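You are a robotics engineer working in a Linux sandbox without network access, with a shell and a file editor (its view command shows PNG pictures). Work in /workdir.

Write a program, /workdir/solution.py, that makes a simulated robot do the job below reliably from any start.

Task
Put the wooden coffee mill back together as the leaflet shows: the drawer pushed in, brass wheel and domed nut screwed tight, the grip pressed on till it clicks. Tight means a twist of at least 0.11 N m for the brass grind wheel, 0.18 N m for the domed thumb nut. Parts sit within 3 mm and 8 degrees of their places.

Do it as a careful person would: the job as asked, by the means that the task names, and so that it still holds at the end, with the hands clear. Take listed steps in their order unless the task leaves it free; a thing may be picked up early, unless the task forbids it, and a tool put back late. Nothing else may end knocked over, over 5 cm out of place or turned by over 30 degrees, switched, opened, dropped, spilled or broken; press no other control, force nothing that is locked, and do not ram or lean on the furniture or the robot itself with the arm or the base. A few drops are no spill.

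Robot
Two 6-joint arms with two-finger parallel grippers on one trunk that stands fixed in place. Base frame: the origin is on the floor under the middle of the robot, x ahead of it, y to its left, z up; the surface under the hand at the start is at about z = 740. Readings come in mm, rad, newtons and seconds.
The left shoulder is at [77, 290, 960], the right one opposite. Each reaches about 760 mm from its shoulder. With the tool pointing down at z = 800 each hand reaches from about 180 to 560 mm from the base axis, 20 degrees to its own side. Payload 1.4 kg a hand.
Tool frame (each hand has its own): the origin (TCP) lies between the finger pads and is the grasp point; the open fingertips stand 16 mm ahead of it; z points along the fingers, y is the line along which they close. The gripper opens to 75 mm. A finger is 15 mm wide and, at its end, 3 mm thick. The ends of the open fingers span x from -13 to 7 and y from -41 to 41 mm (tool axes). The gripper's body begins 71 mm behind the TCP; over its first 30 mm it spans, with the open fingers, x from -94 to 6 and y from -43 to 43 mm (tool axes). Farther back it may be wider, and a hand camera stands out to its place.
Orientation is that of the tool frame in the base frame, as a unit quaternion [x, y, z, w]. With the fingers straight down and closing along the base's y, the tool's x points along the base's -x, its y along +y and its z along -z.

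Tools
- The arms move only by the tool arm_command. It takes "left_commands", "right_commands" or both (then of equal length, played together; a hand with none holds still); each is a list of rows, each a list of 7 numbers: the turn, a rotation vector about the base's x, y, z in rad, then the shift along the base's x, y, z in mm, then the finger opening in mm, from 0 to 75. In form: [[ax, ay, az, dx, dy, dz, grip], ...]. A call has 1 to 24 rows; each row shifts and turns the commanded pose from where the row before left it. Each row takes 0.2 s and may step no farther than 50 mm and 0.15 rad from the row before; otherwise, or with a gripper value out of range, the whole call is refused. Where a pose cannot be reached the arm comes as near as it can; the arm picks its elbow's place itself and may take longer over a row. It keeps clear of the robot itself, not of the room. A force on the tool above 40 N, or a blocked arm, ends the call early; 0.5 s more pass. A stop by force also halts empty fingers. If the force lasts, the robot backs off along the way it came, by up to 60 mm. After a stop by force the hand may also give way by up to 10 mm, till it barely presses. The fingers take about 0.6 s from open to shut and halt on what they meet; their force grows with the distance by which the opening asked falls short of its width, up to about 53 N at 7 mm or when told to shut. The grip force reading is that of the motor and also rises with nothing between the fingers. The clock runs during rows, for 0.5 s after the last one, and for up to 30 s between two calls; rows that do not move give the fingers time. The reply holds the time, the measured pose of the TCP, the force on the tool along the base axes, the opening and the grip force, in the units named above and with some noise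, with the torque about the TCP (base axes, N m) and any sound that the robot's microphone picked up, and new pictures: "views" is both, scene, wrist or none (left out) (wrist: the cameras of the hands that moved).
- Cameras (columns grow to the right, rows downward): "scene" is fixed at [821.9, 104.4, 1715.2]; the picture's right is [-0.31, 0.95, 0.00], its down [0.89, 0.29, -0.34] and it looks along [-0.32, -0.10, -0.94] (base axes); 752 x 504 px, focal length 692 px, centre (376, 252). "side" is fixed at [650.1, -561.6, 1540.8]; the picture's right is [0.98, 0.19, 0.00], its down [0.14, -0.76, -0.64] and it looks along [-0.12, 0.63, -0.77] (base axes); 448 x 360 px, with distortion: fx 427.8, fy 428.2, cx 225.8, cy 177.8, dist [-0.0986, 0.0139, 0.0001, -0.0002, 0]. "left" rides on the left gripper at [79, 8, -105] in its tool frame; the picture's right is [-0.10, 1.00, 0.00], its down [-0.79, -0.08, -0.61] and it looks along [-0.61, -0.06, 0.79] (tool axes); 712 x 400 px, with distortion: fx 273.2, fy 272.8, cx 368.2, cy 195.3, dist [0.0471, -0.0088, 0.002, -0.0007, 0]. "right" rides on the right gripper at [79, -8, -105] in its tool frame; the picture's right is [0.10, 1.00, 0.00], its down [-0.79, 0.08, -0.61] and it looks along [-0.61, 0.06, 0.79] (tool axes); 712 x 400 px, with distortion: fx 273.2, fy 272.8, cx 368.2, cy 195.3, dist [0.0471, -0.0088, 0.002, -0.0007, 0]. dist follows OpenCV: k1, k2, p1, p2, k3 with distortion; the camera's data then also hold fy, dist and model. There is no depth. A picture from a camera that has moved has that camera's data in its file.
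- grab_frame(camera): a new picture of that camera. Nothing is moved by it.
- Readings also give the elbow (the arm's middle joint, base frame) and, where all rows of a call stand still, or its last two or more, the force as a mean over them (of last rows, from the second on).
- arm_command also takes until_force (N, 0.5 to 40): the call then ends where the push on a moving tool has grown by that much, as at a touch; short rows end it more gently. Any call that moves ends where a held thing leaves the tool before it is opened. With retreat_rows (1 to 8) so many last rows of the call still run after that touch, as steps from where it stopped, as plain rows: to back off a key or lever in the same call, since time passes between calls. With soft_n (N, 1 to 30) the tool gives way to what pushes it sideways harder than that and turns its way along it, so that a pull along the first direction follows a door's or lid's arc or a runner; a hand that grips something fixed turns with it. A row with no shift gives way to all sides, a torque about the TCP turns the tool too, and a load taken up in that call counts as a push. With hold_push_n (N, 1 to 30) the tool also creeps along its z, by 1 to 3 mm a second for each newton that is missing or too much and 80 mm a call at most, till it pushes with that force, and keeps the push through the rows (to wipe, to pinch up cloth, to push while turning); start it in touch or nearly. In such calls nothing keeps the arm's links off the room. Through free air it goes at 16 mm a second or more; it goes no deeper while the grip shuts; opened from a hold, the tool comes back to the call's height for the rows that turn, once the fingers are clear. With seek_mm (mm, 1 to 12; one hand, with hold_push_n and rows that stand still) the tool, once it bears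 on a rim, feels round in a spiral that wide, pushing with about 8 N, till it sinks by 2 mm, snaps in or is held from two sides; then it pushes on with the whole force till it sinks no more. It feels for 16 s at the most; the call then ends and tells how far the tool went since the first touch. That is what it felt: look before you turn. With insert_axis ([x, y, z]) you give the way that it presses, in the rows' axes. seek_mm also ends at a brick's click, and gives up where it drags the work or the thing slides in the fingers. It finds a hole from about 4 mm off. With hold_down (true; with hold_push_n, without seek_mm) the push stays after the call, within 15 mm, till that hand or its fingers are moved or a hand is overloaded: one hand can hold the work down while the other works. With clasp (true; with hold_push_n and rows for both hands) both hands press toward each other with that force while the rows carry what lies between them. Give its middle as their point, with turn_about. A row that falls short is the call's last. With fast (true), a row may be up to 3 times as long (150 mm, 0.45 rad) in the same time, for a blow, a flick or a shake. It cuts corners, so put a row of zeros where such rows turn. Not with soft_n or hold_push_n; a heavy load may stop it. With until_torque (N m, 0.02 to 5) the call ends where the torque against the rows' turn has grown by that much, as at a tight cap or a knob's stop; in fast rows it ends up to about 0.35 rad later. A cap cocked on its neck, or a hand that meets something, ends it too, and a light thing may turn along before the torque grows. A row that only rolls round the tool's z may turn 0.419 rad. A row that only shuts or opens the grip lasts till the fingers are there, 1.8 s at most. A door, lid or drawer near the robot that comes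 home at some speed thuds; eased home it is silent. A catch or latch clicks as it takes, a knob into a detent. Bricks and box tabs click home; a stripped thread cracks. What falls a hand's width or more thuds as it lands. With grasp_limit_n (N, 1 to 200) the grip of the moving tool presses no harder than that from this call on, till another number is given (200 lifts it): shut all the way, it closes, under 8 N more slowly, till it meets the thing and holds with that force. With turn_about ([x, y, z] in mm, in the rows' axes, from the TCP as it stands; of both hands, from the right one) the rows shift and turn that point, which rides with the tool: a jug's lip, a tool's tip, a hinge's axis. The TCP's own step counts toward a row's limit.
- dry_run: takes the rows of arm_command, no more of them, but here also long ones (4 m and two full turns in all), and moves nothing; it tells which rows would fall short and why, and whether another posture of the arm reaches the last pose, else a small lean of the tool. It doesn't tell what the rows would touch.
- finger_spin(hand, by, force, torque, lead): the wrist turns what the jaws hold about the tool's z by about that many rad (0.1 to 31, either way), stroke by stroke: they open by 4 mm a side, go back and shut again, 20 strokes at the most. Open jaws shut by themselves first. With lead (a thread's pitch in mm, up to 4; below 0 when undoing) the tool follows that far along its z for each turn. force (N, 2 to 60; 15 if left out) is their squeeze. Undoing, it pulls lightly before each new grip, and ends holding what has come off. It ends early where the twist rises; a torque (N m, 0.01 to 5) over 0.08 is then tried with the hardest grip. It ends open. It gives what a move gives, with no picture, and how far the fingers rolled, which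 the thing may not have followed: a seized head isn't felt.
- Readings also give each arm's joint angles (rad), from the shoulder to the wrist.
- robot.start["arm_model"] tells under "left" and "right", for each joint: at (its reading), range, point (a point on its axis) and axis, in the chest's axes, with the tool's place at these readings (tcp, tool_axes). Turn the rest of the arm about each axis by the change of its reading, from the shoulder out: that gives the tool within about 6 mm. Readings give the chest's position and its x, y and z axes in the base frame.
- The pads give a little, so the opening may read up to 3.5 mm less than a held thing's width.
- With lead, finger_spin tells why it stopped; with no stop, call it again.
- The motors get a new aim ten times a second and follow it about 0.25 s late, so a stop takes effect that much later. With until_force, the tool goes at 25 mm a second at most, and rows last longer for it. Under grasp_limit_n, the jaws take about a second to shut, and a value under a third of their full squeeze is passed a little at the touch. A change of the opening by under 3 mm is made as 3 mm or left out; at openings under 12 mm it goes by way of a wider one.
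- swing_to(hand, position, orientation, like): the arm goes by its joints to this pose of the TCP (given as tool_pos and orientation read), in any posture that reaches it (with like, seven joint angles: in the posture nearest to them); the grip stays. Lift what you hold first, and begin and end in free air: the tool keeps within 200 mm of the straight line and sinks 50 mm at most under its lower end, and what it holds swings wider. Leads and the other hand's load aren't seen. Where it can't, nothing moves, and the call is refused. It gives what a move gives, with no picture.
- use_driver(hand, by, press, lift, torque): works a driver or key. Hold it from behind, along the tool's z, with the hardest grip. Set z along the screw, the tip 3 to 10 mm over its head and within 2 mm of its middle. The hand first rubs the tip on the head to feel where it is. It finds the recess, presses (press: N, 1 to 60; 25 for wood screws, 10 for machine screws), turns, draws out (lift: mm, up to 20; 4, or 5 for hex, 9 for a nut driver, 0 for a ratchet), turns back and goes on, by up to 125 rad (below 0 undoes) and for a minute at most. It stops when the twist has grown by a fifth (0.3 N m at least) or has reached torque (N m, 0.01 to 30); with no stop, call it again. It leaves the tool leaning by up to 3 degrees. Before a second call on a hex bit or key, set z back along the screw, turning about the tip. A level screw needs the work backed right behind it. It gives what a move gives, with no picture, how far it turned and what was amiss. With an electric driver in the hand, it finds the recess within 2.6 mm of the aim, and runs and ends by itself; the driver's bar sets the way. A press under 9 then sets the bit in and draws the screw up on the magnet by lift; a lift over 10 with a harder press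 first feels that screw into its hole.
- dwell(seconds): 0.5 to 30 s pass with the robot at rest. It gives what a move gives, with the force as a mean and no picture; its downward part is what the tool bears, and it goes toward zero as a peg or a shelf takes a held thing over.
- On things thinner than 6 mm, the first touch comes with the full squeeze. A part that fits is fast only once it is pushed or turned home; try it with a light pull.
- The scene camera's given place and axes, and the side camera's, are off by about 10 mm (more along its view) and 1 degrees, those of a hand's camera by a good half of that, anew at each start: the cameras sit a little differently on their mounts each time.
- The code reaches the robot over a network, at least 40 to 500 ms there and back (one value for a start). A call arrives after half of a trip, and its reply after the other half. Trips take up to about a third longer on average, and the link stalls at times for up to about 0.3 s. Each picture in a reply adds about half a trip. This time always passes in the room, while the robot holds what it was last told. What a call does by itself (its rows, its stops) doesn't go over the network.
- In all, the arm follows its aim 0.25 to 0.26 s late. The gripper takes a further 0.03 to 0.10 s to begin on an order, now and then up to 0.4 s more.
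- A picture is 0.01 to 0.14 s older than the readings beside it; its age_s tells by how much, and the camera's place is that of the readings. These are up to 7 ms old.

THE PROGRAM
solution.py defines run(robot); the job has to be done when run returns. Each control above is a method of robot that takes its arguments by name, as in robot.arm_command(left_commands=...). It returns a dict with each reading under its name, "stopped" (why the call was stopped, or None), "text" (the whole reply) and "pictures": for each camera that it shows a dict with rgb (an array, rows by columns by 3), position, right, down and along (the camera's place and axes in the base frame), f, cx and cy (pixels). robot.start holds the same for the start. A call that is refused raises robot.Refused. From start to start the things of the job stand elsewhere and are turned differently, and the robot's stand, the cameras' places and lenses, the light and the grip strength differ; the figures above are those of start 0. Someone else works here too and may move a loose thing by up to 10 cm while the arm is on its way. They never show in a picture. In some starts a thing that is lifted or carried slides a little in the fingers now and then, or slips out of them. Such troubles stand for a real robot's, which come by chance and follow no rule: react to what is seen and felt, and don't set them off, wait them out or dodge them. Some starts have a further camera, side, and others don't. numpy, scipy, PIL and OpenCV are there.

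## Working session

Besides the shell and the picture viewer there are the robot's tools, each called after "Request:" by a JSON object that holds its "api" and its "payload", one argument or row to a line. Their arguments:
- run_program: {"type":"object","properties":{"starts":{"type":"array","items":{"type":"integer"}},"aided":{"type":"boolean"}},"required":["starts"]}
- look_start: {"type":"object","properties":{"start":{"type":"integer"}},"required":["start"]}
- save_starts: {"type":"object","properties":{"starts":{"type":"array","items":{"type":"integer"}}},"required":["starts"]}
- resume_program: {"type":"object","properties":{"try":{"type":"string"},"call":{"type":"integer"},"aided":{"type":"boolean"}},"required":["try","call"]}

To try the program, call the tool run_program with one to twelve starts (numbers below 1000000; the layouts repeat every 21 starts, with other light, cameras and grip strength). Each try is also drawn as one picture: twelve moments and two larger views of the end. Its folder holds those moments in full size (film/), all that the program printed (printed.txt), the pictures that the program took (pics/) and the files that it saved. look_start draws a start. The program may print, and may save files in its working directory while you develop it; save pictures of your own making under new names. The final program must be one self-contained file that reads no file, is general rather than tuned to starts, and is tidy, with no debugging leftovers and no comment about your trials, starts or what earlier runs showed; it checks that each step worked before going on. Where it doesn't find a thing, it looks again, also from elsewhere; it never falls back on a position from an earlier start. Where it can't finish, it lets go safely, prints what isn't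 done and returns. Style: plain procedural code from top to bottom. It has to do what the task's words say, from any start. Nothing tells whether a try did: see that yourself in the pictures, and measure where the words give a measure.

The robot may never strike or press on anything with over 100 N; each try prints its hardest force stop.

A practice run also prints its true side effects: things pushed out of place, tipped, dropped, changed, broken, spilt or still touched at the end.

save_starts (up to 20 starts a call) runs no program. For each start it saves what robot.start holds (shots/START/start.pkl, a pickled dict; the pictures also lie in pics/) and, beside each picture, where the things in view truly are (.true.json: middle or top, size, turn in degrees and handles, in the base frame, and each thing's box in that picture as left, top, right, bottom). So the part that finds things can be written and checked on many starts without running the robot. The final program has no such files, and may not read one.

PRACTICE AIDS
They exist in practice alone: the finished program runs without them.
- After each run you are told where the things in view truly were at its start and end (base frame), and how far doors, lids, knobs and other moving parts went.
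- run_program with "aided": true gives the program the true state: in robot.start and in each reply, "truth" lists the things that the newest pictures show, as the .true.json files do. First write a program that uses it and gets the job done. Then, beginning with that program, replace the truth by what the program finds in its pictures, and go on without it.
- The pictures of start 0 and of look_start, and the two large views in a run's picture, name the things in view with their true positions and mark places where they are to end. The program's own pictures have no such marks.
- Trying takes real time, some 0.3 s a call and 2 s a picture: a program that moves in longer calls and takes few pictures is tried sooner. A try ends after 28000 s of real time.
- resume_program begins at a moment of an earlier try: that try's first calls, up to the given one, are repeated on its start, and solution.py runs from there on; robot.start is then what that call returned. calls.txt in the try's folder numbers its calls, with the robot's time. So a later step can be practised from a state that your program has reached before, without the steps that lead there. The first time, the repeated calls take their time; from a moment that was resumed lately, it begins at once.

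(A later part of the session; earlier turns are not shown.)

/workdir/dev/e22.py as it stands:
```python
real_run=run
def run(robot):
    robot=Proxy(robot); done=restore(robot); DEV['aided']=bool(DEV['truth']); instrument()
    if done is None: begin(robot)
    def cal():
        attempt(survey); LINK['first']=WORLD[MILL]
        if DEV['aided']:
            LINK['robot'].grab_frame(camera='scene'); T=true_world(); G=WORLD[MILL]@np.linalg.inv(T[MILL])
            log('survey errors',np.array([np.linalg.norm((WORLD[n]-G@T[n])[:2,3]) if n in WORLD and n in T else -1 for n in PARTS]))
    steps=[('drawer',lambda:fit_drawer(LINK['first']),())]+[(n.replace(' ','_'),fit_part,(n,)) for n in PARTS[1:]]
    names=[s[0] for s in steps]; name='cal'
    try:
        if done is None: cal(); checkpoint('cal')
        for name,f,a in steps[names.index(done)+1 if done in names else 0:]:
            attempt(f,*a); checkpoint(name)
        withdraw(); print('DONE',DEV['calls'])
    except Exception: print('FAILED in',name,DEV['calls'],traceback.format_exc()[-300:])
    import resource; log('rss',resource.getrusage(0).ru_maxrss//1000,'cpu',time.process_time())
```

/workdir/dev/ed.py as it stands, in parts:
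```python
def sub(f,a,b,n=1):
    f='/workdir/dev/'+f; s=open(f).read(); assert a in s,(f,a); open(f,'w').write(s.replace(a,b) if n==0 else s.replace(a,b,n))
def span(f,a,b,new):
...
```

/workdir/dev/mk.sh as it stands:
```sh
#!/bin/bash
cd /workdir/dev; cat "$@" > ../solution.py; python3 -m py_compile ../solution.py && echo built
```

```bash
cd /workdir/dev; sed -n '142,$p' p/6_handle.py; ./mk.sh p/*.py h.py e22.py
```

```text
def grasp_for_seat(name):
    placing = {hand: ease_of(hand, name, seat_pose(name, SET_ON[name]), (0, tip_for(name) + 22 - SET_ON[name])) for hand in SIDE}
    if name in TWIST:
        placing = {hand: np.min([np.roll(ease, step, axis=1) for step in range(15)], axis=0) for hand, ease in placing.items()}
    return choose_grasp(name, placing, {CRANK: [0], HOPPER: [0, 36]}.get(name, range(72)))


def loose_things():
    return [name for name in WORLD if name not in (MILL, LEAFLET, *MOUNTED)]


def footprint(name):
    """Points along the foot of a thing's outline, in its own axes."""
    points = SHAPES[name]["points"] * [1, 1, 0] + 6 * UP
    return points[np.unique(points // 8 @ [1, 99, 0], return_index=True)[1]]


def free_spot(name, needed):
    """A place on the table, away from the needed balls, to which a hand can bring a thing: that grasp and the thing's pose there."""
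    spots = grid(340, 20) + [540, 0, TABLE]
    spots = spots[abs(spots[:, 0] - 540) < 150]
    turned = upright(np.zeros(3), 20 * DEGREE if name == DRAWER else yaw_of(WORLD[name]))
    needed = needed[needed[:, 2] - needed[:, 3] < TABLE + 65]
    room = np.minimum(distance_to(solids_but(name), spots[:, None] + apply(turned, footprint(name))).min(1),
                      (distance_to(solids_of(name, turned), needed[:, :3] - spots[:, None]) - needed[:, 3]).min(1, initial=99) + 15)
    effort = np.linalg.norm(spots - WORLD[name][:3, 3], axis=1) + abs(spots[:, 0] - 560)
    merit = np.minimum(room, 60) - 0.1 * effort - 1000 * (room < 25)
    choices = []
    for k in np.argsort(-merit)[:60:2]:
        pose = shifted(turned, spots[k])
        if merit[k] > -500 and sum(choice[0] > 0 for choice in choices) < 4:
            placing = {hand: ease_of(hand, name, pose) for hand in SIDE}
            worth, hand, tool, turn = choose_grasp(name, placing, range(72) if name in ROUND else [0])
            worth += 0.3 * merit[k] + 0.5 * min(placing[hand].max() - 135, 0)
            choices.append((worth, hand, tool, pose @ upright(np.zeros(3), turn)))
    if not choices or max(choice[0] for choice in choices) < 0:
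        raise Trouble(f"there is no free place for the {name}")
    return max(choices, key=lambda choice: choice[0])[1:]


def pinches_of(name):
    """All ways to hold a part: tool poses in its own axes, in rows of pitches, each row's width and how awkward each way is."""
    pitches, points = np.arange(5, 360, 10) * DEGREE, SHAPES[name]["points"][::3]
    rows = [(pose_of(spin(turn), middle) @ tool_pose(np.zeros(3), 0, pitches) @ upright([-x, 0, -z]), width, 0.3 * z)
            for middle, width, turns in PINCHES[name] for turn in turns for x, z in PAD_POINTS]
    holds, widths, costs = (np.array(values) for values in zip(*rows))
    costs = np.repeat(costs[:, None], len(pitches), 1)
    for row, width, cost in zip(holds, widths, costs):
        x, y, z = np.moveaxis((points - row[:, None, :3, 3]) @ row[:, :3, :3], -1, 0)
        aside, back = abs(y) - width / 2, 16.5 - z
        within_hand = (back > 0) & (x < 7.5) & (x > -10 - 0.73 * back) & (aside < 10 + 0.3 * back)
        cost[(within_hand & ((aside > 1.2) | (back > 74))).any(1)] = np.inf
    return holds, widths, costs


def costs_at(hand, name, poses, pinches):
    """How awkward each way to hold a part is at some poses that have the same side down: for taking it, and for putting it there."""
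    (holds, widths, costs), solids = pinches, solids_but(name)
    first, putting = poses[0] @ holds, np.full((len(poses),) + costs.shape, np.inf, np.float32)
    lowest = np.zeros(costs.shape)
    for width in np.unique(widths):
        balls, rows = hand_balls(width + 14), widths == width
        lowest[rows] = (first[rows][..., 2, :3] @ balls[:, :3].T + first[rows][..., 2, 3:] - balls[:, 3]).min(-1) - TABLE
        usable = rows[:, None] & np.isfinite(costs) & (lowest > -3) & (first[..., 2, 2] < -0.4)
        tools = poses[:, None] @ holds[usable]
        room = room_for(hand, tools @ upright(-40 * UP), balls, solids, False)
        room[room > -2] = np.minimum(room[room > -2], room_for(hand, tools[room > -2], balls, solids, False))
        awkward = (costs[usable] + 0.3 * np.maximum(12 - room, 0) ** 2 + 30 * abs(first[usable, 2, 1])
                   + 25 * np.maximum(link_joints(hand, tools)[..., 2] - 2.2, 0))
        putting[:, usable] = np.where(room > -2, awkward, np.inf)
    return np.where(lowest > 1, putting, np.inf), putting


def resting_places(name):
    """For each side of a part but its top: poses with that side down at the freest places of the table."""
    spots = np.r_[grid(320, 40) + [520, 0, TABLE], [apply(WORLD[name], middle_of(name))]] * [1, 1, 0]
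    spots = spots[abs(spots[:, 0] - 540) < 110]
    radius = np.linalg.norm(SHAPES[name]["points"] - middle_of(name), axis=1).max()
    room = distance_to(solids_but(name), spots + (TABLE + 6) * UP) - radius
    merit, chosen = np.minimum(room, 60) - 0.05 * np.linalg.norm(spots - WORLD[name][:3, 3], axis=1), []
    for _ in range(10):
        chosen.append(spots[merit.argmax()])
        merit -= 0.5 * np.maximum(90 - np.linalg.norm(spots - chosen[-1], axis=1), 0)
    turned = upright(np.array(chosen)[:, None], np.arange(0, 360, 20) * DEGREE).reshape(-1, 4, 4)
    places = [turned @ resting(name, upright(-middle_of(name)), down) for down in downs_of(name, 4) if down[2] < 0.9]
    points = SHAPES[name]["points"][::7]
    return [poses[[distance_to(solids_but(name), apply(pose, points)).min() > 12 for pose in poses]] for poses in places]


def plan_regrasp(name):
    """The first of one or two moves that stand a part up at a handy place: the hand, its pose, the width and where the part goes.

    The hand turns the part by changing its pitch, and may let it go a little askew, to tip the rest of the way by itself.
    """
    pinches, places, askew = pinches_of(name), resting_places(name), range(-2, 3)
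    if not all(len(poses) for poses in places):
        return ()
    costs = {hand: [costs_at(hand, name, poses, pinches) for poses in places] for hand in SIDE}
    wanted = {DRAWER: 20 * DEGREE, CRANK: yaw_of(WORLD[MILL])}.get(name, yaw_of(places[0]))
    standing = 60 * np.maximum(abs(wrapped(yaw_of(places[0]) - wanted)) - 0.4, 0)
    finishing = {hand: (costs[hand][0][1] + standing[:, None, None]).min(0) for hand in SIDE}
    finishing = {hand: np.min([np.roll(cost, step, 1) + 4 * step ** 2 for step in askew], axis=0) for hand, cost in finishing.items()}
    best = (np.inf,)
    for hand in SIDE:
        taking = costs_at(hand, name, WORLD[name][None], pinches)[0][0]
        for side, poses in enumerate(places):
            onward = 80 + np.min([(costs[other][side][0] + finishing[other]).min((1, 2)) for other in SIDE], axis=0)
            onward = onward if side else np.minimum(onward, standing)
            for step in askew:
                total = np.roll(taking, step, 1) + costs[hand][side][1] + onward[:, None, None]
                place, row, pitch = np.unravel_index(total.argmin(), total.shape)
                if total.min() + 4 * step ** 2 < best[0]:
                    taken = pinches[0][row, (pitch - step) % 36]
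                    pose = touching(name, poses[place] @ pinches[0][row, pitch] @ np.linalg.inv(taken))
                    best = (total.min() + 4 * step ** 2, hand, WORLD[name] @ taken, pinches[1][row], pose)
    return best[1:]


def plan_fetch(name):
    """A move that fetches a part from beyond the usual reach: the hand, its pose, the width and where the part goes.

    With tilted jaws the fingers can lean farther out before the hand's camera comes down on the table.
    """
    middle, width, _ = PINCHES[name][0]
    points, solids, balls = apply(WORLD[name], SHAPES[name]["points"][::5]), solids_but(name), hand_balls(width + 14)
    headings, pitches, rolls = np.meshgrid(*(np.arange(*span) * DEGREE for span in ((-60, 61, 4), (48, 72, 1.5), (-45, 46, 7.5))))
    tools = tool_pose(np.zeros(3), headings, pitches) @ upright(np.zeros(3), rolls) @ upright([-3, 0, -12])
    lowest = (tools[..., 2, :3] @ balls[:, :3].T + tools[..., 2, 3:] - balls[:, 3]).min(-1)
    tools = shifted(tools, apply(WORLD[name], middle) * [1, 1, 0] + (TABLE + 2 - lowest)[..., None] * UP)
    tools = tools[TABLE + 3 + (width + 7) * abs(tools[..., 2, 1]) < points[:, 2].max()]
    best, farther = (0,), shifted(tools, tools[:, :3, 2] * [3, 3, 0])
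    for hand in SIDE:
        room = np.min([room_for(hand, tools @ upright(back * UP), balls, solids, False) for back in (0, -40)]
                      + [room_for(hand, farther, balls, solids_of(name, WORLD[name]), False)], axis=0)
        merit = 5 * np.minimum(room, 4) - 60 * abs(tools[:, 2, 1]) - 1000 * (room < 0.5)
        for k in np.argsort(-merit)[:3]:
            shifts = np.multiply.outer([35, 60], level(heading_of(tools[k]) + np.arange(120, 241, 30) * DEGREE)).reshape(-1, 3)
            reached = room_for(hand, shifted(tools[k], shifts), balls, solids, False) > 0
            for shift in shifts[reached & (distance_to(solids, points + shifts[:, None]).min(1) > 15) & (merit[k] + 140 > best[0])]:
                pose = shifted(WORLD[name], shift)
                worth = merit[k] + max(ease_of(hand, name, pose).max(), 60)
                if worth > best[0]:
                    best = (worth, hand, tools[k], width, pose)
    return best[1:]


def swept_by_mill(goal):
    """Points that the mill's foot, and the knob of a drawer that is in, pass on the way to a new pose."""
    foot = footprint(MILL)
    foot = np.r_[foot[abs(foot[:, :2]).max(1) > 60], np.array([[-10, -74, 25], [10, -74, 25]])[:2 * (DRAWER in MOUNTED)]]
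    return np.concatenate([apply(pose, foot) for pose in between(WORLD[MILL], goal, 7)[2:]])


def knob_push(mill, solids):
    """The best way for the right hand to push the drawer home with the back of a finger: its room and its last pose."""
    headings, pitches = (values.ravel() for values in np.meshgrid(np.arange(-5, 41, 4) * DEGREE, np.arange(26, 60, 4) * DEGREE))
    tools = tool_pose(apply(drawer_pose(mill, 0), [2, -31.5, 17]), yaw_of(mill) + headings, pitches) @ upright(-CORNER)
    room = np.min([room_for("right", shifted(tools, lift * UP - out * mill[:3, 1]), hand_balls(0), solids, False)
                   for out, lift in ((0, 0), (60, 0), (60, 30))], axis=0)
    best = (np.minimum(room, 12) - 4 * abs(headings)).argmax()
    return room[best], tools[best]


def plan_drawer():
    """A pose of the mill in which the right hand can put the drawer in, the balls of room that this needs, and what lies in them."""
    start, loose = WORLD[MILL], loose_things()
    fixed, pitches = KEEP_OUT + solids_of(LEAFLET, WORLD[LEAFLET]), PITCHES[2:11, 0]
    taking = ease_of("right", DRAWER, WORLD[DRAWER], but=(MILL, SPINDLE))[2:11, 0]
    moves = np.array([[x, y, 0, 0, 0, turn * DEGREE]
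                      for x in range(-45, 61, 15) for y in range(-45, 46, 15) for turn in range(0, -76, -8)])
    efforts = 0.15 * np.linalg.norm(moves[:, :2], axis=1) + 15 * abs(moves[:, 5]) + 12 * moves.any(1)
    best = (np.inf, None, None, None)
    for move, effort in zip(moves[efforts.argsort()], np.sort(efforts)):
        if effort > best[0]:
            break
        mill = nudged(start, move)
        tools = np.array([grasp_pose(DRAWER, drawer_pose(mill, out, lift), 0, pitches) for out, lift in DRAWER_WAY])
        if (range_left("right", link_joints("right", tools)) < 0.06).any(0).all():
            continue
        swept = swept_by_mill(mill)
        if move.any() and distance_to(fixed, swept).min() < 6:
            continue
        solids, balls = fixed + solids_of(MILL, mill) + solids_of(SPINDLE, mill), hand_balls(WIDTH[DRAWER] + 12)
        room = room_for("right", tools, balls, solids, False).min(0)
        push_room, push = knob_push(mill, solids)
        if min(room.max(), push_room) < 3:
            continue
        body = np.concatenate([apply(drawer_pose(mill, out), footprint(DRAWER) - 8 * UP) for out in (60, 100)])
        pushing = np.array([shifted(push, -out * mill[:3, 1]) for out in (0, 50)])
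        shared = np.r_[np.c_[body, np.full(len(body), 4.0)], np.c_[swept, np.full(len(swept), 2.0)][:len(swept) * move.any()]]
        for k in np.where(room > 3)[0]:
            centres, radii = arm_balls("right", link_joints("right", np.r_[tools[:3, k], pushing]), balls)
            needed = np.r_[shared, np.c_[centres.reshape(-1, 3), np.tile(radii, 5)]]
            gaps = {name: (distance_to(solids_of(name, WORLD[name]), part[:, :3]) - part[:, 3]).min(initial=99)
                    for name, part in ((name, needed if name != DRAWER else shared[len(body):]) for name in loose)}
            way = [name for name in loose if gaps[name] < 4 or name == DRAWER and taking[k] < 88]
            nearest = min((gaps[name] for name in loose if name not in way), default=99)
            cost = effort + 60 * len(way) + 2 * max(12 - min(room[k], push_room), 0) + max(12 - nearest, 0)
            if cost < best[0]:
                best = (cost, mill, needed, way)
    if best[1] is None:
        raise Trouble("the mill cannot be turned so that the drawer goes in")
    return best[1:]


def ease_in_turn(name, mill):
    """How well a part can be taken and set on when its turn has come, with the mill at some pose."""
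    known = dict(WORLD)
    note_pose(MILL, mill)
    for earlier in PARTS[1:PARTS.index(name)]:
        WORLD[earlier] = seat_pose(earlier, HOME[earlier])
    ease = grasp_for_seat(name)[0]
    WORLD.clear()
    WORLD.update(known)
    return ease


def plan_rest(first):
    """A pose of the mill, near its first one, in which even the hardest part is easy to take and to set on."""
    now, away = WORLD[MILL], step_between(first, WORLD[MILL])
    moves = np.array([[x, y, 0, 0, 0, turn * DEGREE] for x, y, _ in grid(30, 15) if np.hypot(x, y) < 35 for turn in (0, -16, 16)])
    efforts = 4 + 0.1 * np.linalg.norm(moves[:, :2], axis=1) + 8 * abs(moves[:, 5])
    choices = [(0, now)] * bool(np.hypot(*away[:2]) < 40 and abs(away[5]) < 22 * DEGREE)
    choices += [(efforts[k], nudged(first, moves[k])) for k in efforts.argsort()]
    eases, best = {name: 0 for name in loose_things() if can_take(name, MILL, SPINDLE, *PARTS)}, (-np.inf, now)
    for effort, mill in choices:
        if effort and distance_to(solids_but(MILL, *MOUNTED), swept_by_mill(mill)).min() < 5:
            continue
        merit = 112 - effort
        for name in sorted(eases, key=eases.get):
            if merit > best[0]:
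                eases[name] = ease_in_turn(name, mill)
                merit = min(merit, eases[name] - effort)
        if merit > best[0]:
            best = (merit, mill)
    return best[1]


built
```

Request:
{"api": "run_program", "payload": {
  "starts": [20,63,66,75,58],
  "aided": true
}}

```text
start 20: the program ran to its end; ended at 211 s after 101 calls; force stops 0; side effects: none; picture: runs/067_start20/film.png
truly, at the start (base frame, mm): table mill box middle [446.0, 5.0, 835.0], turned 81.0 degrees; cone burr middle [489.0, -102.0, 753.0], turned 102.0 degrees; ring burr middle [431.0, -118.0, 750.0], turned 87.0 degrees; white sleeve middle [533.0, -261.0, 751.0], turned 113.0 degrees; green hopper middle [454.0, -231.0, 764.0], turned 108.0 degrees; red lock ring middle [473.0, 234.0, 744.0], turned 97.0 degrees; black crank middle [551.0, 169.0, 751.0], turned 96.0 degrees; grounds tray middle [726.0, -54.0, 759.0], turned -33.0 degrees; brass grind wheel middle [442.0, 125.0, 746.0], turned 112.0 degrees; domed thumb nut middle [683.0, 113.0, 751.0], turned 66.0 degrees; wooden crank grip middle [677.0, 215.0, 759.0], turned 89.0 degrees; leaflet middle [261.0, -10.0, 873.0], turned 90.0 degrees; deck board middle [380.0, 730.0, 747.0], turned 180.0 degrees; blue clock rim middle [490.0, -415.0, 749.0], turned 90.0 degrees
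truly, at the end (base frame, mm): table mill box middle [446.0, 5.0, 835.0], turned 81.0 degrees; cone burr middle [489.0, -102.0, 753.0], turned 102.0 degrees; ring burr middle [431.0, -118.0, 750.0], turned 87.0 degrees; white sleeve middle [533.0, -261.0, 751.0], turned 113.0 degrees; green hopper middle [454.0, -231.0, 764.0], turned 108.0 degrees; red lock ring middle [473.0, 234.0, 744.0], turned 97.0 degrees; black crank middle [551.0, 169.0, 751.0], turned 96.0 degrees; grounds tray middle [726.0, -54.0, 759.0], turned -33.0 degrees; brass grind wheel middle [442.0, 125.0, 746.0], turned 112.0 degrees; domed thumb nut middle [683.0, 113.0, 751.0], turned 66.0 degrees; wooden crank grip middle [677.0, 215.0, 759.0], turned 89.0 degrees; blue clock rim middle [490.0, -415.0, 749.0], turned 90.0 degrees; leaflet middle [261.0, -620.0, 873.0], turned 90.0 degrees; tide clock case middle [515.0, -620.0, 760.0], turned 90.0 degrees; red clock hand middle [633.0, -393.0, 746.0], turned 160.0 degrees; clock cell middle [644.0, -485.0, 755.0], turned 90.0 degrees
Trying again, as no hand can take the drawer as it lies.
Trying again, as no hand can take the drawer as it lies.
Trying again, as no hand can take the drawer as it lies.
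Trying again, as no hand can take the drawer as it lies.
Trying again, as no hand can take the drawer as it lies.
FAILED in drawer 101 
    stand_up(DRAWER)
    ~~~~~~~~^^^^^^^^
  File "solution.py", line 1780, in stand_up
    clear_round(name)
    ~~~~~~~~~~~^^^^^^
  File "solution.py", line 1764, in clear_round
    raise Trouble(f"no hand can take the {name} as it lies")
<run_path>.Trouble: no hand can take the drawer as it lies

start 63: the program ran to its end; ended at 1973 s after 790 calls; force stops 0; side effects: none; picture: runs/067_start63/film.png
truly, at the start (base frame, mm): table mill box middle [503.0, -16.0, 835.0], turned 102.0 degrees; cone burr middle [523.0, -135.0, 753.0], turned 94.0 degrees; ring burr middle [442.0, -133.0, 750.0], turned 84.0 degrees; white sleeve middle [674.0, -105.0, 751.0], turned 97.0 degrees; green hopper middle [447.0, -230.0, 764.0], turned 93.0 degrees; red lock ring middle [395.0, 284.0, 744.0], turned 73.0 degrees; black crank middle [516.0, 160.0, 751.0], turned 61.0 degrees; grounds tray middle [744.0, -86.0, 759.0], turned -12.0 degrees; brass grind wheel middle [427.0, 97.0, 746.0], turned 78.0 degrees; domed thumb nut middle [619.0, -1.0, 751.0], turned 74.0 degrees; wooden crank grip middle [489.0, 257.0, 759.0], turned 98.0 degrees; blue clock rim middle [490.0, -415.0, 749.0], turned 90.0 degrees; leaflet middle [261.0, -620.0, 873.0], turned 90.0 degrees; deck board middle [380.0, 730.0, 747.0], turned 180.0 degrees; leaflet middle [271.0, 70.0, 873.0], turned 78.0 degrees; red clock hand middle [634.0, -393.0, 746.0], turned 160.0 degrees
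truly, at the end (base frame, mm): table mill box middle [488.0, -17.0, 835.0], turned 102.0 degrees; cone burr middle [488.0, -17.0, 838.0], turned 101.0 degrees; ring burr middle [488.0, -17.0, 835.0], turned 85.0 degrees; white sleeve middle [488.0, -17.0, 862.0], turned 113.0 degrees; green hopper middle [488.0, -18.0, 855.0], turned 102.0 degrees; red lock ring middle [488.0, -18.0, 897.0], turned 112.0 degrees; black crank middle [477.0, 19.0, 912.0], turned 106.0 degrees; grounds tray middle [508.0, -13.0, 773.0], turned 102.0 degrees; brass grind wheel middle [488.0, -17.0, 887.0], turned 156.0 degrees; domed thumb nut middle [488.0, -17.0, 928.0], turned 77.0 degrees; wooden crank grip middle [465.0, 58.0, 927.0], turned -132.0 degrees; blue clock rim middle [490.0, -415.0, 749.0], turned 90.0 degrees; leaflet middle [261.0, -620.0, 873.0], turned 90.0 degrees; red clock hand middle [634.0, -393.0, 746.0], turned 160.0 degrees; tide clock case middle [515.0, -620.0, 760.0], turned 90.0 degrees; clock cell middle [644.0, -485.0, 755.0], turned 90.0 degrees
Trying again, as the fingers do not get down to the ring burr.
   [660] STOP stopped in row 9 (left hand): the held thing left the tool; the commanded pose is now the measured one
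Trying again, as the grip slipped out of the fingers.
DONE 790

start 66: the program ran to its end; ended at 1604 s after 696 calls; force stops 0; side effects: none; picture: runs/067_start66/film.png
truly, at the start (base frame, mm): table mill box middle [500.0, -14.0, 835.0], turned 84.0 degrees; cone burr middle [608.0, -64.0, 753.0], turned 64.0 degrees; ring burr middle [473.0, -151.0, 750.0], turned 81.0 degrees; white sleeve middle [514.0, -216.0, 751.0], turned 65.0 degrees; green hopper middle [440.0, -246.0, 764.0], turned 99.0 degrees; red lock ring middle [519.0, 233.0, 744.0], turned 82.0 degrees; black crank middle [564.0, 133.0, 751.0], turned 102.0 degrees; grounds tray middle [743.0, -79.0, 759.0], turned 8.0 degrees; brass grind wheel middle [404.0, 91.0, 746.0], turned 96.0 degrees; domed thumb nut middle [624.0, 44.0, 751.0], turned 70.0 degrees; wooden crank grip middle [502.0, 105.0, 759.0], turned 50.0 degrees; leaflet middle [261.0, -620.0, 873.0], turned 90.0 degrees; blue clock rim middle [490.0, -415.0, 749.0], turned 90.0 degrees; tide clock case middle [515.0, -620.0, 760.0], turned 90.0 degrees; deck board middle [380.0, 730.0, 747.0], turned 180.0 degrees
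truly, at the end (base frame, mm): table mill box middle [495.0, -14.0, 835.0], turned 79.0 degrees; cone burr middle [495.0, -13.0, 838.0], turned 23.0 degrees; ring burr middle [495.0, -14.0, 835.0], turned 59.0 degrees; white sleeve middle [495.0, -14.0, 862.0], turned 74.0 degrees; green hopper middle [495.0, -14.0, 855.0], turned 81.0 degrees; red lock ring middle [494.0, -14.0, 897.0], turned 45.0 degrees; black crank middle [502.0, 23.0, 912.0], turned 79.0 degrees; grounds tray middle [515.0, -18.0, 773.0], turned 79.0 degrees; brass grind wheel middle [495.0, -14.0, 887.0], turned 160.0 degrees; domed thumb nut middle [495.0, -14.0, 928.0], turned 63.0 degrees; wooden crank grip middle [509.0, 63.0, 927.0], turned 66.0 degrees; blue clock rim middle [490.0, -415.0, 749.0], turned 90.0 degrees; leaflet middle [261.0, -620.0, 873.0], turned 90.0 degrees; red clock hand middle [633.0, -393.0, 746.0], turned 160.0 degrees; tide clock case middle [515.0, -620.0, 760.0], turned 90.0 degrees; clock cell middle [644.0, -485.0, 755.0], turned 90.0 degrees
DONE 696

start 75: the program ran to its end; ended at 1623 s after 640 calls; force stops 0; side effects: none; picture: runs/067_start75/film.png
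truly, at the start (base frame, mm): table mill box middle [444.0, -13.0, 835.0], turned 94.0 degrees; cone burr middle [567.0, -98.0, 753.0], turned 100.0 degrees; ring burr middle [464.0, -122.0, 750.0], turned 87.0 degrees; white sleeve middle [417.0, -152.0, 751.0], turned 98.0 degrees; green hopper middle [468.0, -238.0, 764.0], turned 101.0 degrees; red lock ring middle [464.0, 184.0, 744.0], turned 97.0 degrees; black crank middle [559.0, 114.0, 751.0], turned 100.0 degrees; grounds tray middle [704.0, -155.0, 759.0], turned -34.0 degrees; brass grind wheel middle [414.0, 123.0, 746.0], turned 63.0 degrees; domed thumb nut middle [680.0, 53.0, 751.0], turned 99.0 degrees; wooden crank grip middle [579.0, 238.0, 759.0], turned 88.0 degrees; leaflet middle [261.0, -10.0, 873.0], turned 90.0 degrees; leaflet middle [261.0, -620.0, 873.0], turned 90.0 degrees; blue clock rim middle [490.0, -415.0, 749.0], turned 90.0 degrees; tide clock case middle [515.0, -620.0, 760.0], turned 90.0 degrees
truly, at the end (base frame, mm): table mill box middle [441.0, -9.0, 835.0], turned 78.0 degrees; cone burr middle [441.0, -9.0, 838.0], turned 105.0 degrees; ring burr middle [441.0, -9.0, 835.0], turned 80.0 degrees; white sleeve middle [441.0, -8.0, 862.0], turned 96.0 degrees; green hopper middle [442.0, -9.0, 855.0], turned 79.0 degrees; red lock ring middle [441.0, -9.0, 897.0], turned 83.0 degrees; black crank middle [448.0, 28.0, 912.0], turned 79.0 degrees; grounds tray middle [461.0, -13.0, 773.0], turned 78.0 degrees; brass grind wheel middle [441.0, -9.0, 887.0], turned 105.0 degrees; domed thumb nut middle [441.0, -9.0, 928.0], turned 79.0 degrees; wooden crank grip middle [455.0, 68.0, 927.0], turned 61.0 degrees; blue clock rim middle [490.0, -415.0, 749.0], turned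 90.0 degrees; leaflet middle [261.0, -620.0, 873.0], turned 90.0 degrees; red clock hand middle [633.0, -393.0, 746.0], turned 160.0 degrees; tide clock case middle [515.0, -620.0, 760.0], turned 90.0 degrees; clock cell middle [644.0, -485.0, 755.0], turned 90.0 degrees
DONE 640

start 58: the program ran to its end; ended at 1656 s after 674 calls; force stops 0; side effects: none; picture: runs/067_start58/film.png
truly, at the start (base frame, mm): table mill box middle [464.0, 1.0, 835.0], turned 79.0 degrees; cone burr middle [519.0, -112.0, 753.0], turned 83.0 degrees; ring burr middle [442.0, -120.0, 750.0], turned 75.0 degrees; white sleeve middle [571.0, -117.0, 751.0], turned 87.0 degrees; green hopper middle [464.0, -222.0, 764.0], turned 92.0 degrees; red lock ring middle [430.0, 227.0, 744.0], turned 110.0 degrees; black crank middle [542.0, 176.0, 751.0], turned 94.0 degrees; grounds tray middle [718.0, -129.0, 759.0], turned -5.0 degrees; brass grind wheel middle [444.0, 144.0, 746.0], turned 87.0 degrees; domed thumb nut middle [605.0, 92.0, 751.0], turned 76.0 degrees; wooden crank grip middle [533.0, 281.0, 759.0], turned 125.0 degrees; leaflet middle [261.0, -620.0, 873.0], turned 90.0 degrees; blue clock rim middle [490.0, -415.0, 749.0], turned 90.0 degrees; tide clock case middle [515.0, -620.0, 760.0], turned 90.0 degrees; deck board middle [380.0, 730.0, 747.0], turned 180.0 degrees; clock cell middle [644.0, -485.0, 755.0], turned 90.0 degrees
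truly, at the end (base frame, mm): table mill box middle [464.0, 1.0, 835.0], turned 79.0 degrees; cone burr middle [464.0, 1.0, 838.0], turned 92.0 degrees; ring burr middle [464.0, 1.0, 835.0], turned 69.0 degrees; white sleeve middle [464.0, 1.0, 862.0], turned 108.0 degrees; green hopper middle [465.0, 1.0, 855.0], turned 80.0 degrees; red lock ring middle [464.0, 0.0, 897.0], turned 70.0 degrees; black crank middle [470.0, 38.0, 912.0], turned 79.0 degrees; grounds tray middle [484.0, -4.0, 773.0], turned 79.0 degrees; brass grind wheel middle [464.0, 1.0, 887.0], turned 126.0 degrees; domed thumb nut middle [464.0, 1.0, 928.0], turned 63.0 degrees; wooden crank grip middle [478.0, 77.0, 927.0], turned 103.0 degrees; blue clock rim middle [490.0, -415.0, 749.0], turned 90.0 degrees; leaflet middle [261.0, -620.0, 873.0], turned 90.0 degrees; red clock hand middle [633.0, -393.0, 746.0], turned 160.0 degrees; tide clock case middle [515.0, -620.0, 760.0], turned 90.0 degrees; clock cell middle [644.0, -485.0, 755.0], turned 90.0 degrees
   [598] STOP stopped in row 16 (left hand): the held thing left the tool; the commanded pose is now the measured one
Trying again, as the grip slipped out of the fingers.
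DONE 674
```

View /workdir/runs/066_start63/film.png

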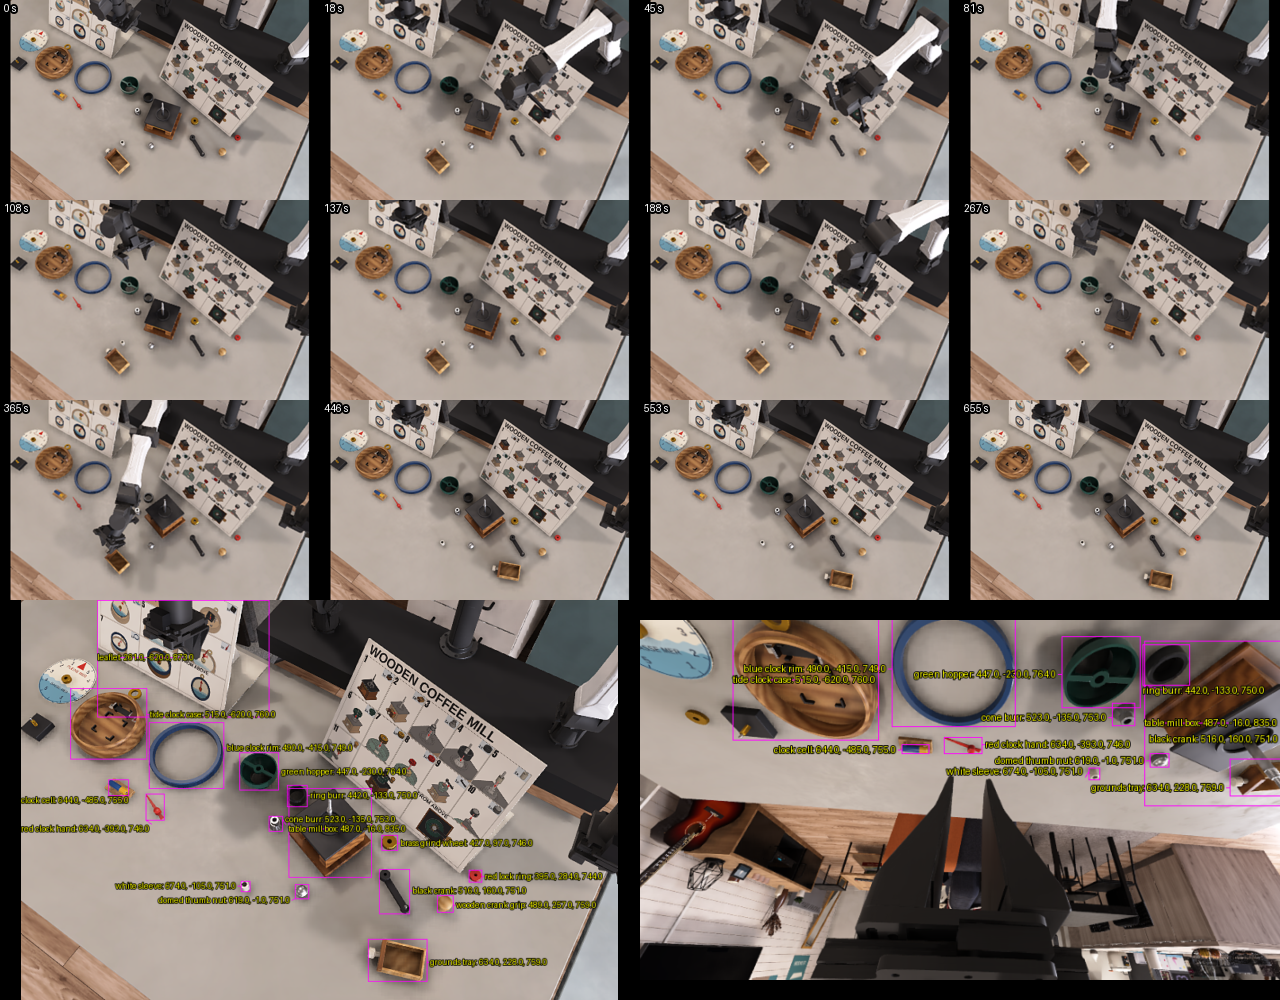

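```bash
cd /workdir/runs/066_start58; ls pics | tail -30 | tr '\n' ' '; ls /workdir/runs/*/ck_cal.pkl | wc -l; ls /workdir/dev/*.py | tr '\n' ' ' | sed 's#/workdir/dev/##g'
```

```text
742_left.json 742_left.png 744_left.json 744_left.png 746_left.json 746_left.png 748_left.json 748_left.png 751_right.json 751_right.png 753_right.json 753_right.png 755_right.json 755_right.png 757_right.json 757_right.png 760_left.json 760_left.png 762_left.json 762_left.png 765_left.json 765_left.png 777_scene.json 777_scene.png 779_left.json 779_left.png 790_scene.json 790_scene.png 792_left.json 792_left.png 90
core.py crop.py e1.py e10.py e11.py e12.py e13.py e14.py e15.py e16.py e17.py e18.py e19.py e20.py e21.py e22.py e23.py e24.py e30.py e5.py e6.py e7.py e8.py e9.py ed.py fake.py geo5.py h.py kin0.py lay.py lay2.py lay3.py lay4.py lg.py maps.py plot.py seed.py t10.py t11.py t12.py t13.py t14.py t15.py t16.py t17.py t18.py t19.py t2.py t20.py t21.py t22.py t23.py t24.py t25.py t26.py t27.py t28.py t29.py t30.py t31.py t32.py t33.py t34.py t35.py t36.py t37.py t4.py t5.py t50.py t51.py t52.py t53.py t54.py t55.py t56.py t57.py t58.py t59.py t6.py t60.py t61.py t62.py t63.py t64.py t65.py t66.py t67.py t68.py t69.py t7.py t70.py t71.py t72.py t73.py t74.py t75.py t76.py t77.py t78.py t79.py t8.py t80.py t9.py tile.py tmp_watch.py unused.py x.py 
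```

```bash
cd /workdir/dev; ls; wc -l p/*.py; cat p/0_head.py p/1_kin.py
```

```text
cal4.pkl
core.py
crop.py
e1.py
e10.py
e11.py
e12.py
e13.py
e14.py
e15.py
e16.py
e17.py
e18.py
e19.py
e20.py
e21.py
e22.py
e23.py
e24.py
e30.py
e5.py
e6.py
e7.py
e8.py
e9.py
ed.py
fake.py
geo5.py
h.py
kin0.py
lay.py
lay2.py
lay3.py
lay4.py
lg.py
maps.py
mk.sh
o0.txt
o1.txt
o2.txt
old
p
p_bak47
p_bak50
p_bak53
p_bak54
p_bak57
p_bak58
p_bak65
plot.py
seed.py
t10.py
t11.py
t12.py
t13.py
t14.py
t15.py
t16.py
t17.py
t18.py
t19.py
t2.py
t20.py
t21.py
t22.py
t23.py
t24.py
t25.py
t26.py
t27.py
t28.py
t29.py
t30.py
t31.py
t32.py
t33.py
t34.py
t35.py
t36.py
t37.py
t4.py
t5.py
t50.py
t51.py
t52.py
t53.py
t54.py
t55.py
t56.py
t57.py
t58.py
t59.py
t6.py
t60.py
t61.py
t62.py
t63.py
t64.py
t65.py
t66.py
t67.py
t68.py
t69.py
t7.py
t70.py
t71.py
t72.py
t73.py
t74.py
t75.py
t76.py
t77.py
t78.py
t79.py
t8.py
t80.py
t9.py
tile.py
tmp_watch.py
unused.py
x.py
    45 p/0_head.py
   156 p/1_kin.py
   168 p/2_mesh.py
   239 p/3_vision.py
   128 p/4_calib.py
   273 p/5_motion.py
   380 p/6_handle.py
   147 p/7_find.py
   132 p/8_survey.py
   481 p/9_act.py
   102 p/A_job.py
  2251 total
"""Puts the wooden coffee mill together with two arms."""
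import cv2
import numpy as np
from scipy import linalg, sparse
from scipy.sparse.csgraph import connected_components
from scipy.spatial.distance import cdist
from scipy.spatial.transform import Rotation

# Lengths are in mm, angles in rad, forces in N.
UP = np.array([0.0, 0.0, 1.0])
DEGREE = np.pi / 180
TABLE = 740.0
SIDE = {"left": 1.0, "right": -1.0}
OTHER = {"left": "right", "right": "left"}

ARM_ROOT = np.array([60.0, 300.0, 960.0])
UPPER_ARM, FOREARM, TOOL_AHEAD, TOOL_ASIDE = 264.0, np.hypot(245, 60), 166.3, 44.0
JOINT_LOW = np.array([-1.2, -1.5, 0.48, -1.45, -1.45, -1.98])
JOINT_HIGH = np.array([1.2, 2.0, 3.0, 1.45, 1.45, 1.98])
STIFFNESS = np.array([80.0, 80.0, 80.0, 10.0, 10.0, 10.0])  # N m per rad
ROW_GRAIN = np.repeat([10.0, 1e4], 3)
FRICTION = np.array([0.15, 0.25, 0.3, 0.22, 0.25, 0.22]) * DEGREE

# What an arm's readings leave out: where each kind of error lies in the vector, its usual value and its spread.
OFFSET, SAG, PLAY, MOUNT, BASE = (slice(k, k + 6) for k in range(0, 30, 6))
USUAL_ERRORS = np.r_[np.zeros(6), np.array([0, 0.045, 0.035, 0.32, 0.37, 0]) * DEGREE,
                     -0.37, -0.04, -0.04, -0.03, -0.12, -0.14, np.zeros(6), 0, 0, 0, 0, -0.9 * DEGREE, 0]
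ERROR_SPREAD = np.r_[np.array([1, 1, 1, 4, 2.5, 3]) * DEGREE, np.array([1e-3, 0.012, 0.02, 0.06, 0.1, 1e-3]) * DEGREE,
                     0.1, 0.03, 0.03, 0.03, 0.03, 0.05, 7, 4, 7, np.full(3, 0.4 * DEGREE),
                     12, 4, 6, np.array([0.2, 0.2, 0.01]) * DEGREE]
EDGE_NOISE = 0.7
POSE_SLACK = np.r_[0.35, 0.6, 0.35, np.full(3, 0.07 * DEGREE)]
SCENE_SLACK = np.r_[15, 15, 25, np.full(3, 1.2 * DEGREE)]

ARM = {}       # per hand: calibration, last command and what it holds
WORLD = {}     # per thing: its pose in the room
MOUNTED = []   # the things that ride on the mill
LINK = {}      # the robot and its newest readings
RANDOM = np.random.default_rng(0)


class Trouble(Exception):
    """A step of the job that could not be done."""


# ---------------------------------------------------------------- poses

def pose_of(turn=np.eye(3), shift=(0, 0, 0)):
    """A 4 x 4 pose, or a stack of them."""
    turn, shift = np.asarray(turn, float), np.asarray(shift, float)
    pose = np.zeros(np.broadcast_shapes(turn.shape[:-2], shift.shape[:-1]) + (4, 4))
    pose[..., :3, :3], pose[..., :3, 3], pose[..., 3, 3] = turn, shift, 1
    return pose


def spin(vector):
    return Rotation.from_rotvec(np.reshape(vector, (-1, 3))).as_matrix().reshape(np.shape(vector) + (3,))


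def upright(point, yaw=0.0):
    return pose_of(spin(np.multiply.outer(yaw, UP)), point)


def apply(pose, points):
    return np.asarray(points, float) @ pose[:3, :3].T + pose[:3, 3]


def shifted(pose, shift):
    return pose_of(pose[..., :3, :3], pose[..., :3, 3] + shift)


def nudged(pose, step):
    """The pose shifted by step[:3] and turned about its own origin by step[3:], both in room axes."""
    return pose_of(spin(step[..., 3:]) @ pose[..., :3, :3], pose[..., :3, 3] + step[..., :3])


def step_between(start, end):
    turn = Rotation.from_matrix(end[..., :3, :3] @ np.swapaxes(start[..., :3, :3], -1, -2))
    return np.concatenate([end[..., :3, 3] - start[..., :3, 3], turn.as_rotvec()], -1)


def swung(pose, point, angle):
    """The pose turned about the vertical through a point."""
    return upright(point, angle) @ shifted(pose, -np.asarray(point, float))


def yaw_of(pose):
    return np.arctan2(pose[..., 1, 0] - pose[..., 0, 1], pose[..., 0, 0] + pose[..., 1, 1])


def lean_of(pose):
    return np.arccos(np.clip(pose[..., 2, 2], -1, 1))


def wrapped(angle, period=2 * np.pi):
    return (angle + period / 2) % period - period / 2


def level(angle):
    """The horizontal unit vector of a heading."""
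    return np.stack([np.cos(angle), np.sin(angle), np.zeros_like(angle)], -1)


def tool_pose(point, heading, pitch):
    """Jaws level, fingers leaning from straight down by the pitch toward the heading."""
    heading, pitch = np.broadcast_arrays(np.asarray(heading, float), np.asarray(pitch, float))
    sine, cosine = np.sin(pitch)[..., None], np.cos(pitch)[..., None]
    ahead = level(heading)
    return pose_of(np.stack([-cosine * ahead - sine * UP, level(heading + np.pi / 2), sine * ahead - cosine * UP], -1), point)


# ---------------------------------------------------------------- the arms

def chain(hand, joints):
    """Tool pose and link points for joints (azimuth, shoulder, elbow, wrist pitch, wrist swing, roll)."""
    azimuth, shoulder, elbow, wrist, swing, roll = np.moveaxis(np.asarray(joints, float)[..., None], -2, 0)
    out, across = level(azimuth[..., 0]), level(azimuth[..., 0] + np.pi / 2)

    def way(angle):
        return np.sin(angle) * out + np.cos(angle) * UP

    root = ARM_ROOT * [1, SIDE[hand], 1] + 20 * out
    knee = root + UPPER_ARM * way(shoulder)
    bend = knee + 60 * way(shoulder + elbow - np.pi / 2)
    cuff = bend + 245 * way(shoulder + elbow)
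    palm = cuff + 74 * way(shoulder + elbow + wrist)
    under = way(shoulder + elbow + wrist + np.pi / 2)
    z = np.cos(swing) * way(shoulder + elbow + wrist) + np.sin(swing) * across
    x = np.cos(roll) * under + np.sin(roll) * np.cross(z, under)
    tool = pose_of(np.stack([x, np.cross(z, x), z], -1), palm + TOOL_AHEAD * z + TOOL_ASIDE * x)
    return tool, (root, knee, bend, cuff, palm, under)


def unchain(hand, tool):
    """The joints that give a tool pose; out of reach, the elbow comes out straight."""
    x, z = tool[..., :3, 0], tool[..., :3, 2]
    palm = tool[..., :3, 3] - TOOL_AHEAD * z - TOOL_ASIDE * x - ARM_ROOT * [1, SIDE[hand], 1]
    azimuth = np.arctan2(palm[..., 1], palm[..., 0])
    out = level(azimuth)
    swing = np.arcsin(np.clip((z * level(azimuth + np.pi / 2)).sum(-1), -1, 1))
    pitch = np.arctan2((z * out).sum(-1), -z[..., 2])
    reach, rise = (palm * out).sum(-1) - 20 - 74 * np.sin(pitch), palm[..., 2] + 74 * np.cos(pitch)
    fold = np.arccos(np.clip((reach ** 2 + rise ** 2 - UPPER_ARM ** 2 - FOREARM ** 2) / (2 * UPPER_ARM * FOREARM), -1, 1))
    shoulder = np.arctan2(reach, rise) - np.arctan2(FOREARM * np.sin(fold), UPPER_ARM + FOREARM * np.cos(fold))
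    elbow = fold + np.arctan2(60, 245)
    under = -np.cos(pitch)[..., None] * out - np.sin(pitch)[..., None] * UP
    roll = np.arctan2((x * np.cross(z, under)).sum(-1), (x * under).sum(-1))
    return np.stack([azimuth, shoulder, elbow, np.pi - pitch - shoulder - elbow, swing, roll], -1)


def gravity_load(hand, joints):
    """The torque of the arm's own weight on each joint, in N m."""
    tool, (root, knee, bend, cuff, palm, _) = chain(hand, joints[..., None, :] + 1e-4 * np.eye(7, 6))
    energy = 9.81e-3 * (0.735 * (root + knee) + 0.49 * (bend + cuff) + 0.235 * (cuff + palm)
                        + 1.1 * palm + 73.5 * tool[..., :3, 2])[..., 2]
    return (energy[..., 6:] - energy[..., :6]) / 1e-4


def joint_error(errors, load, lag):
    """How far the links stand from the motors' readings: offset, sag under their weight, and play."""
    return errors[..., OFFSET] + errors[..., SAG] * load + errors[..., PLAY] * np.clip(lag, -0.008, 0.008)


def base_of(hand, errors):
    root = ARM_ROOT * [1, SIDE[hand], 1]
    return nudged(upright(root), errors[..., BASE]) @ upright(-root)


def mount_of(hand, errors):
    return nudged(ARM[hand]["mount"], errors[..., MOUNT])


def true_tool(hand, joints, lag):
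    """Where the fingers truly are when the motors read these joints and trail their aim by lag."""
    arm = ARM[hand]
    return arm["base"] @ chain(hand, joints + joint_error(arm["errors"], gravity_load(hand, joints), lag))[0] @ arm["fingers"]


def link_joints(hand, tool):
    """The angles of the links that put the fingers at a true pose."""
    return unchain(hand, np.linalg.inv(ARM[hand]["base"]) @ tool @ np.linalg.inv(ARM[hand]["fingers"]))


def motor_joints(hand, links):
    return links - joint_error(ARM[hand]["errors"], gravity_load(hand, links), 0.0)


def range_left(hand, links):
    """How far the joints are from the ends of their range; a stretched arm is unsteady and bends its wrist less far."""
    motors = motor_joints(hand, links)
    return np.min([(motors - JOINT_LOW).min(-1), (JOINT_HIGH - motors).min(-1), 0.4 * (motors[..., 2] - 0.6),
                   1.05 + 0.42 * motors[..., 2] - motors[..., 3]], axis=0)


def jacobian(hand, joints):
    """For each joint, the tool's shift (m) and turn per rad."""
    tools = chain(hand, joints[..., None, :] + 1e-5 * np.eye(7, 6))[0]
    return step_between(tools[..., 6:, :, :].repeat(6, -3).reshape(-1, 4, 4), tools[..., :6, :, :].reshape(-1, 4, 4)).reshape(
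        joints.shape + (6,)) * np.repeat([1e2, 1e5], 3)
```

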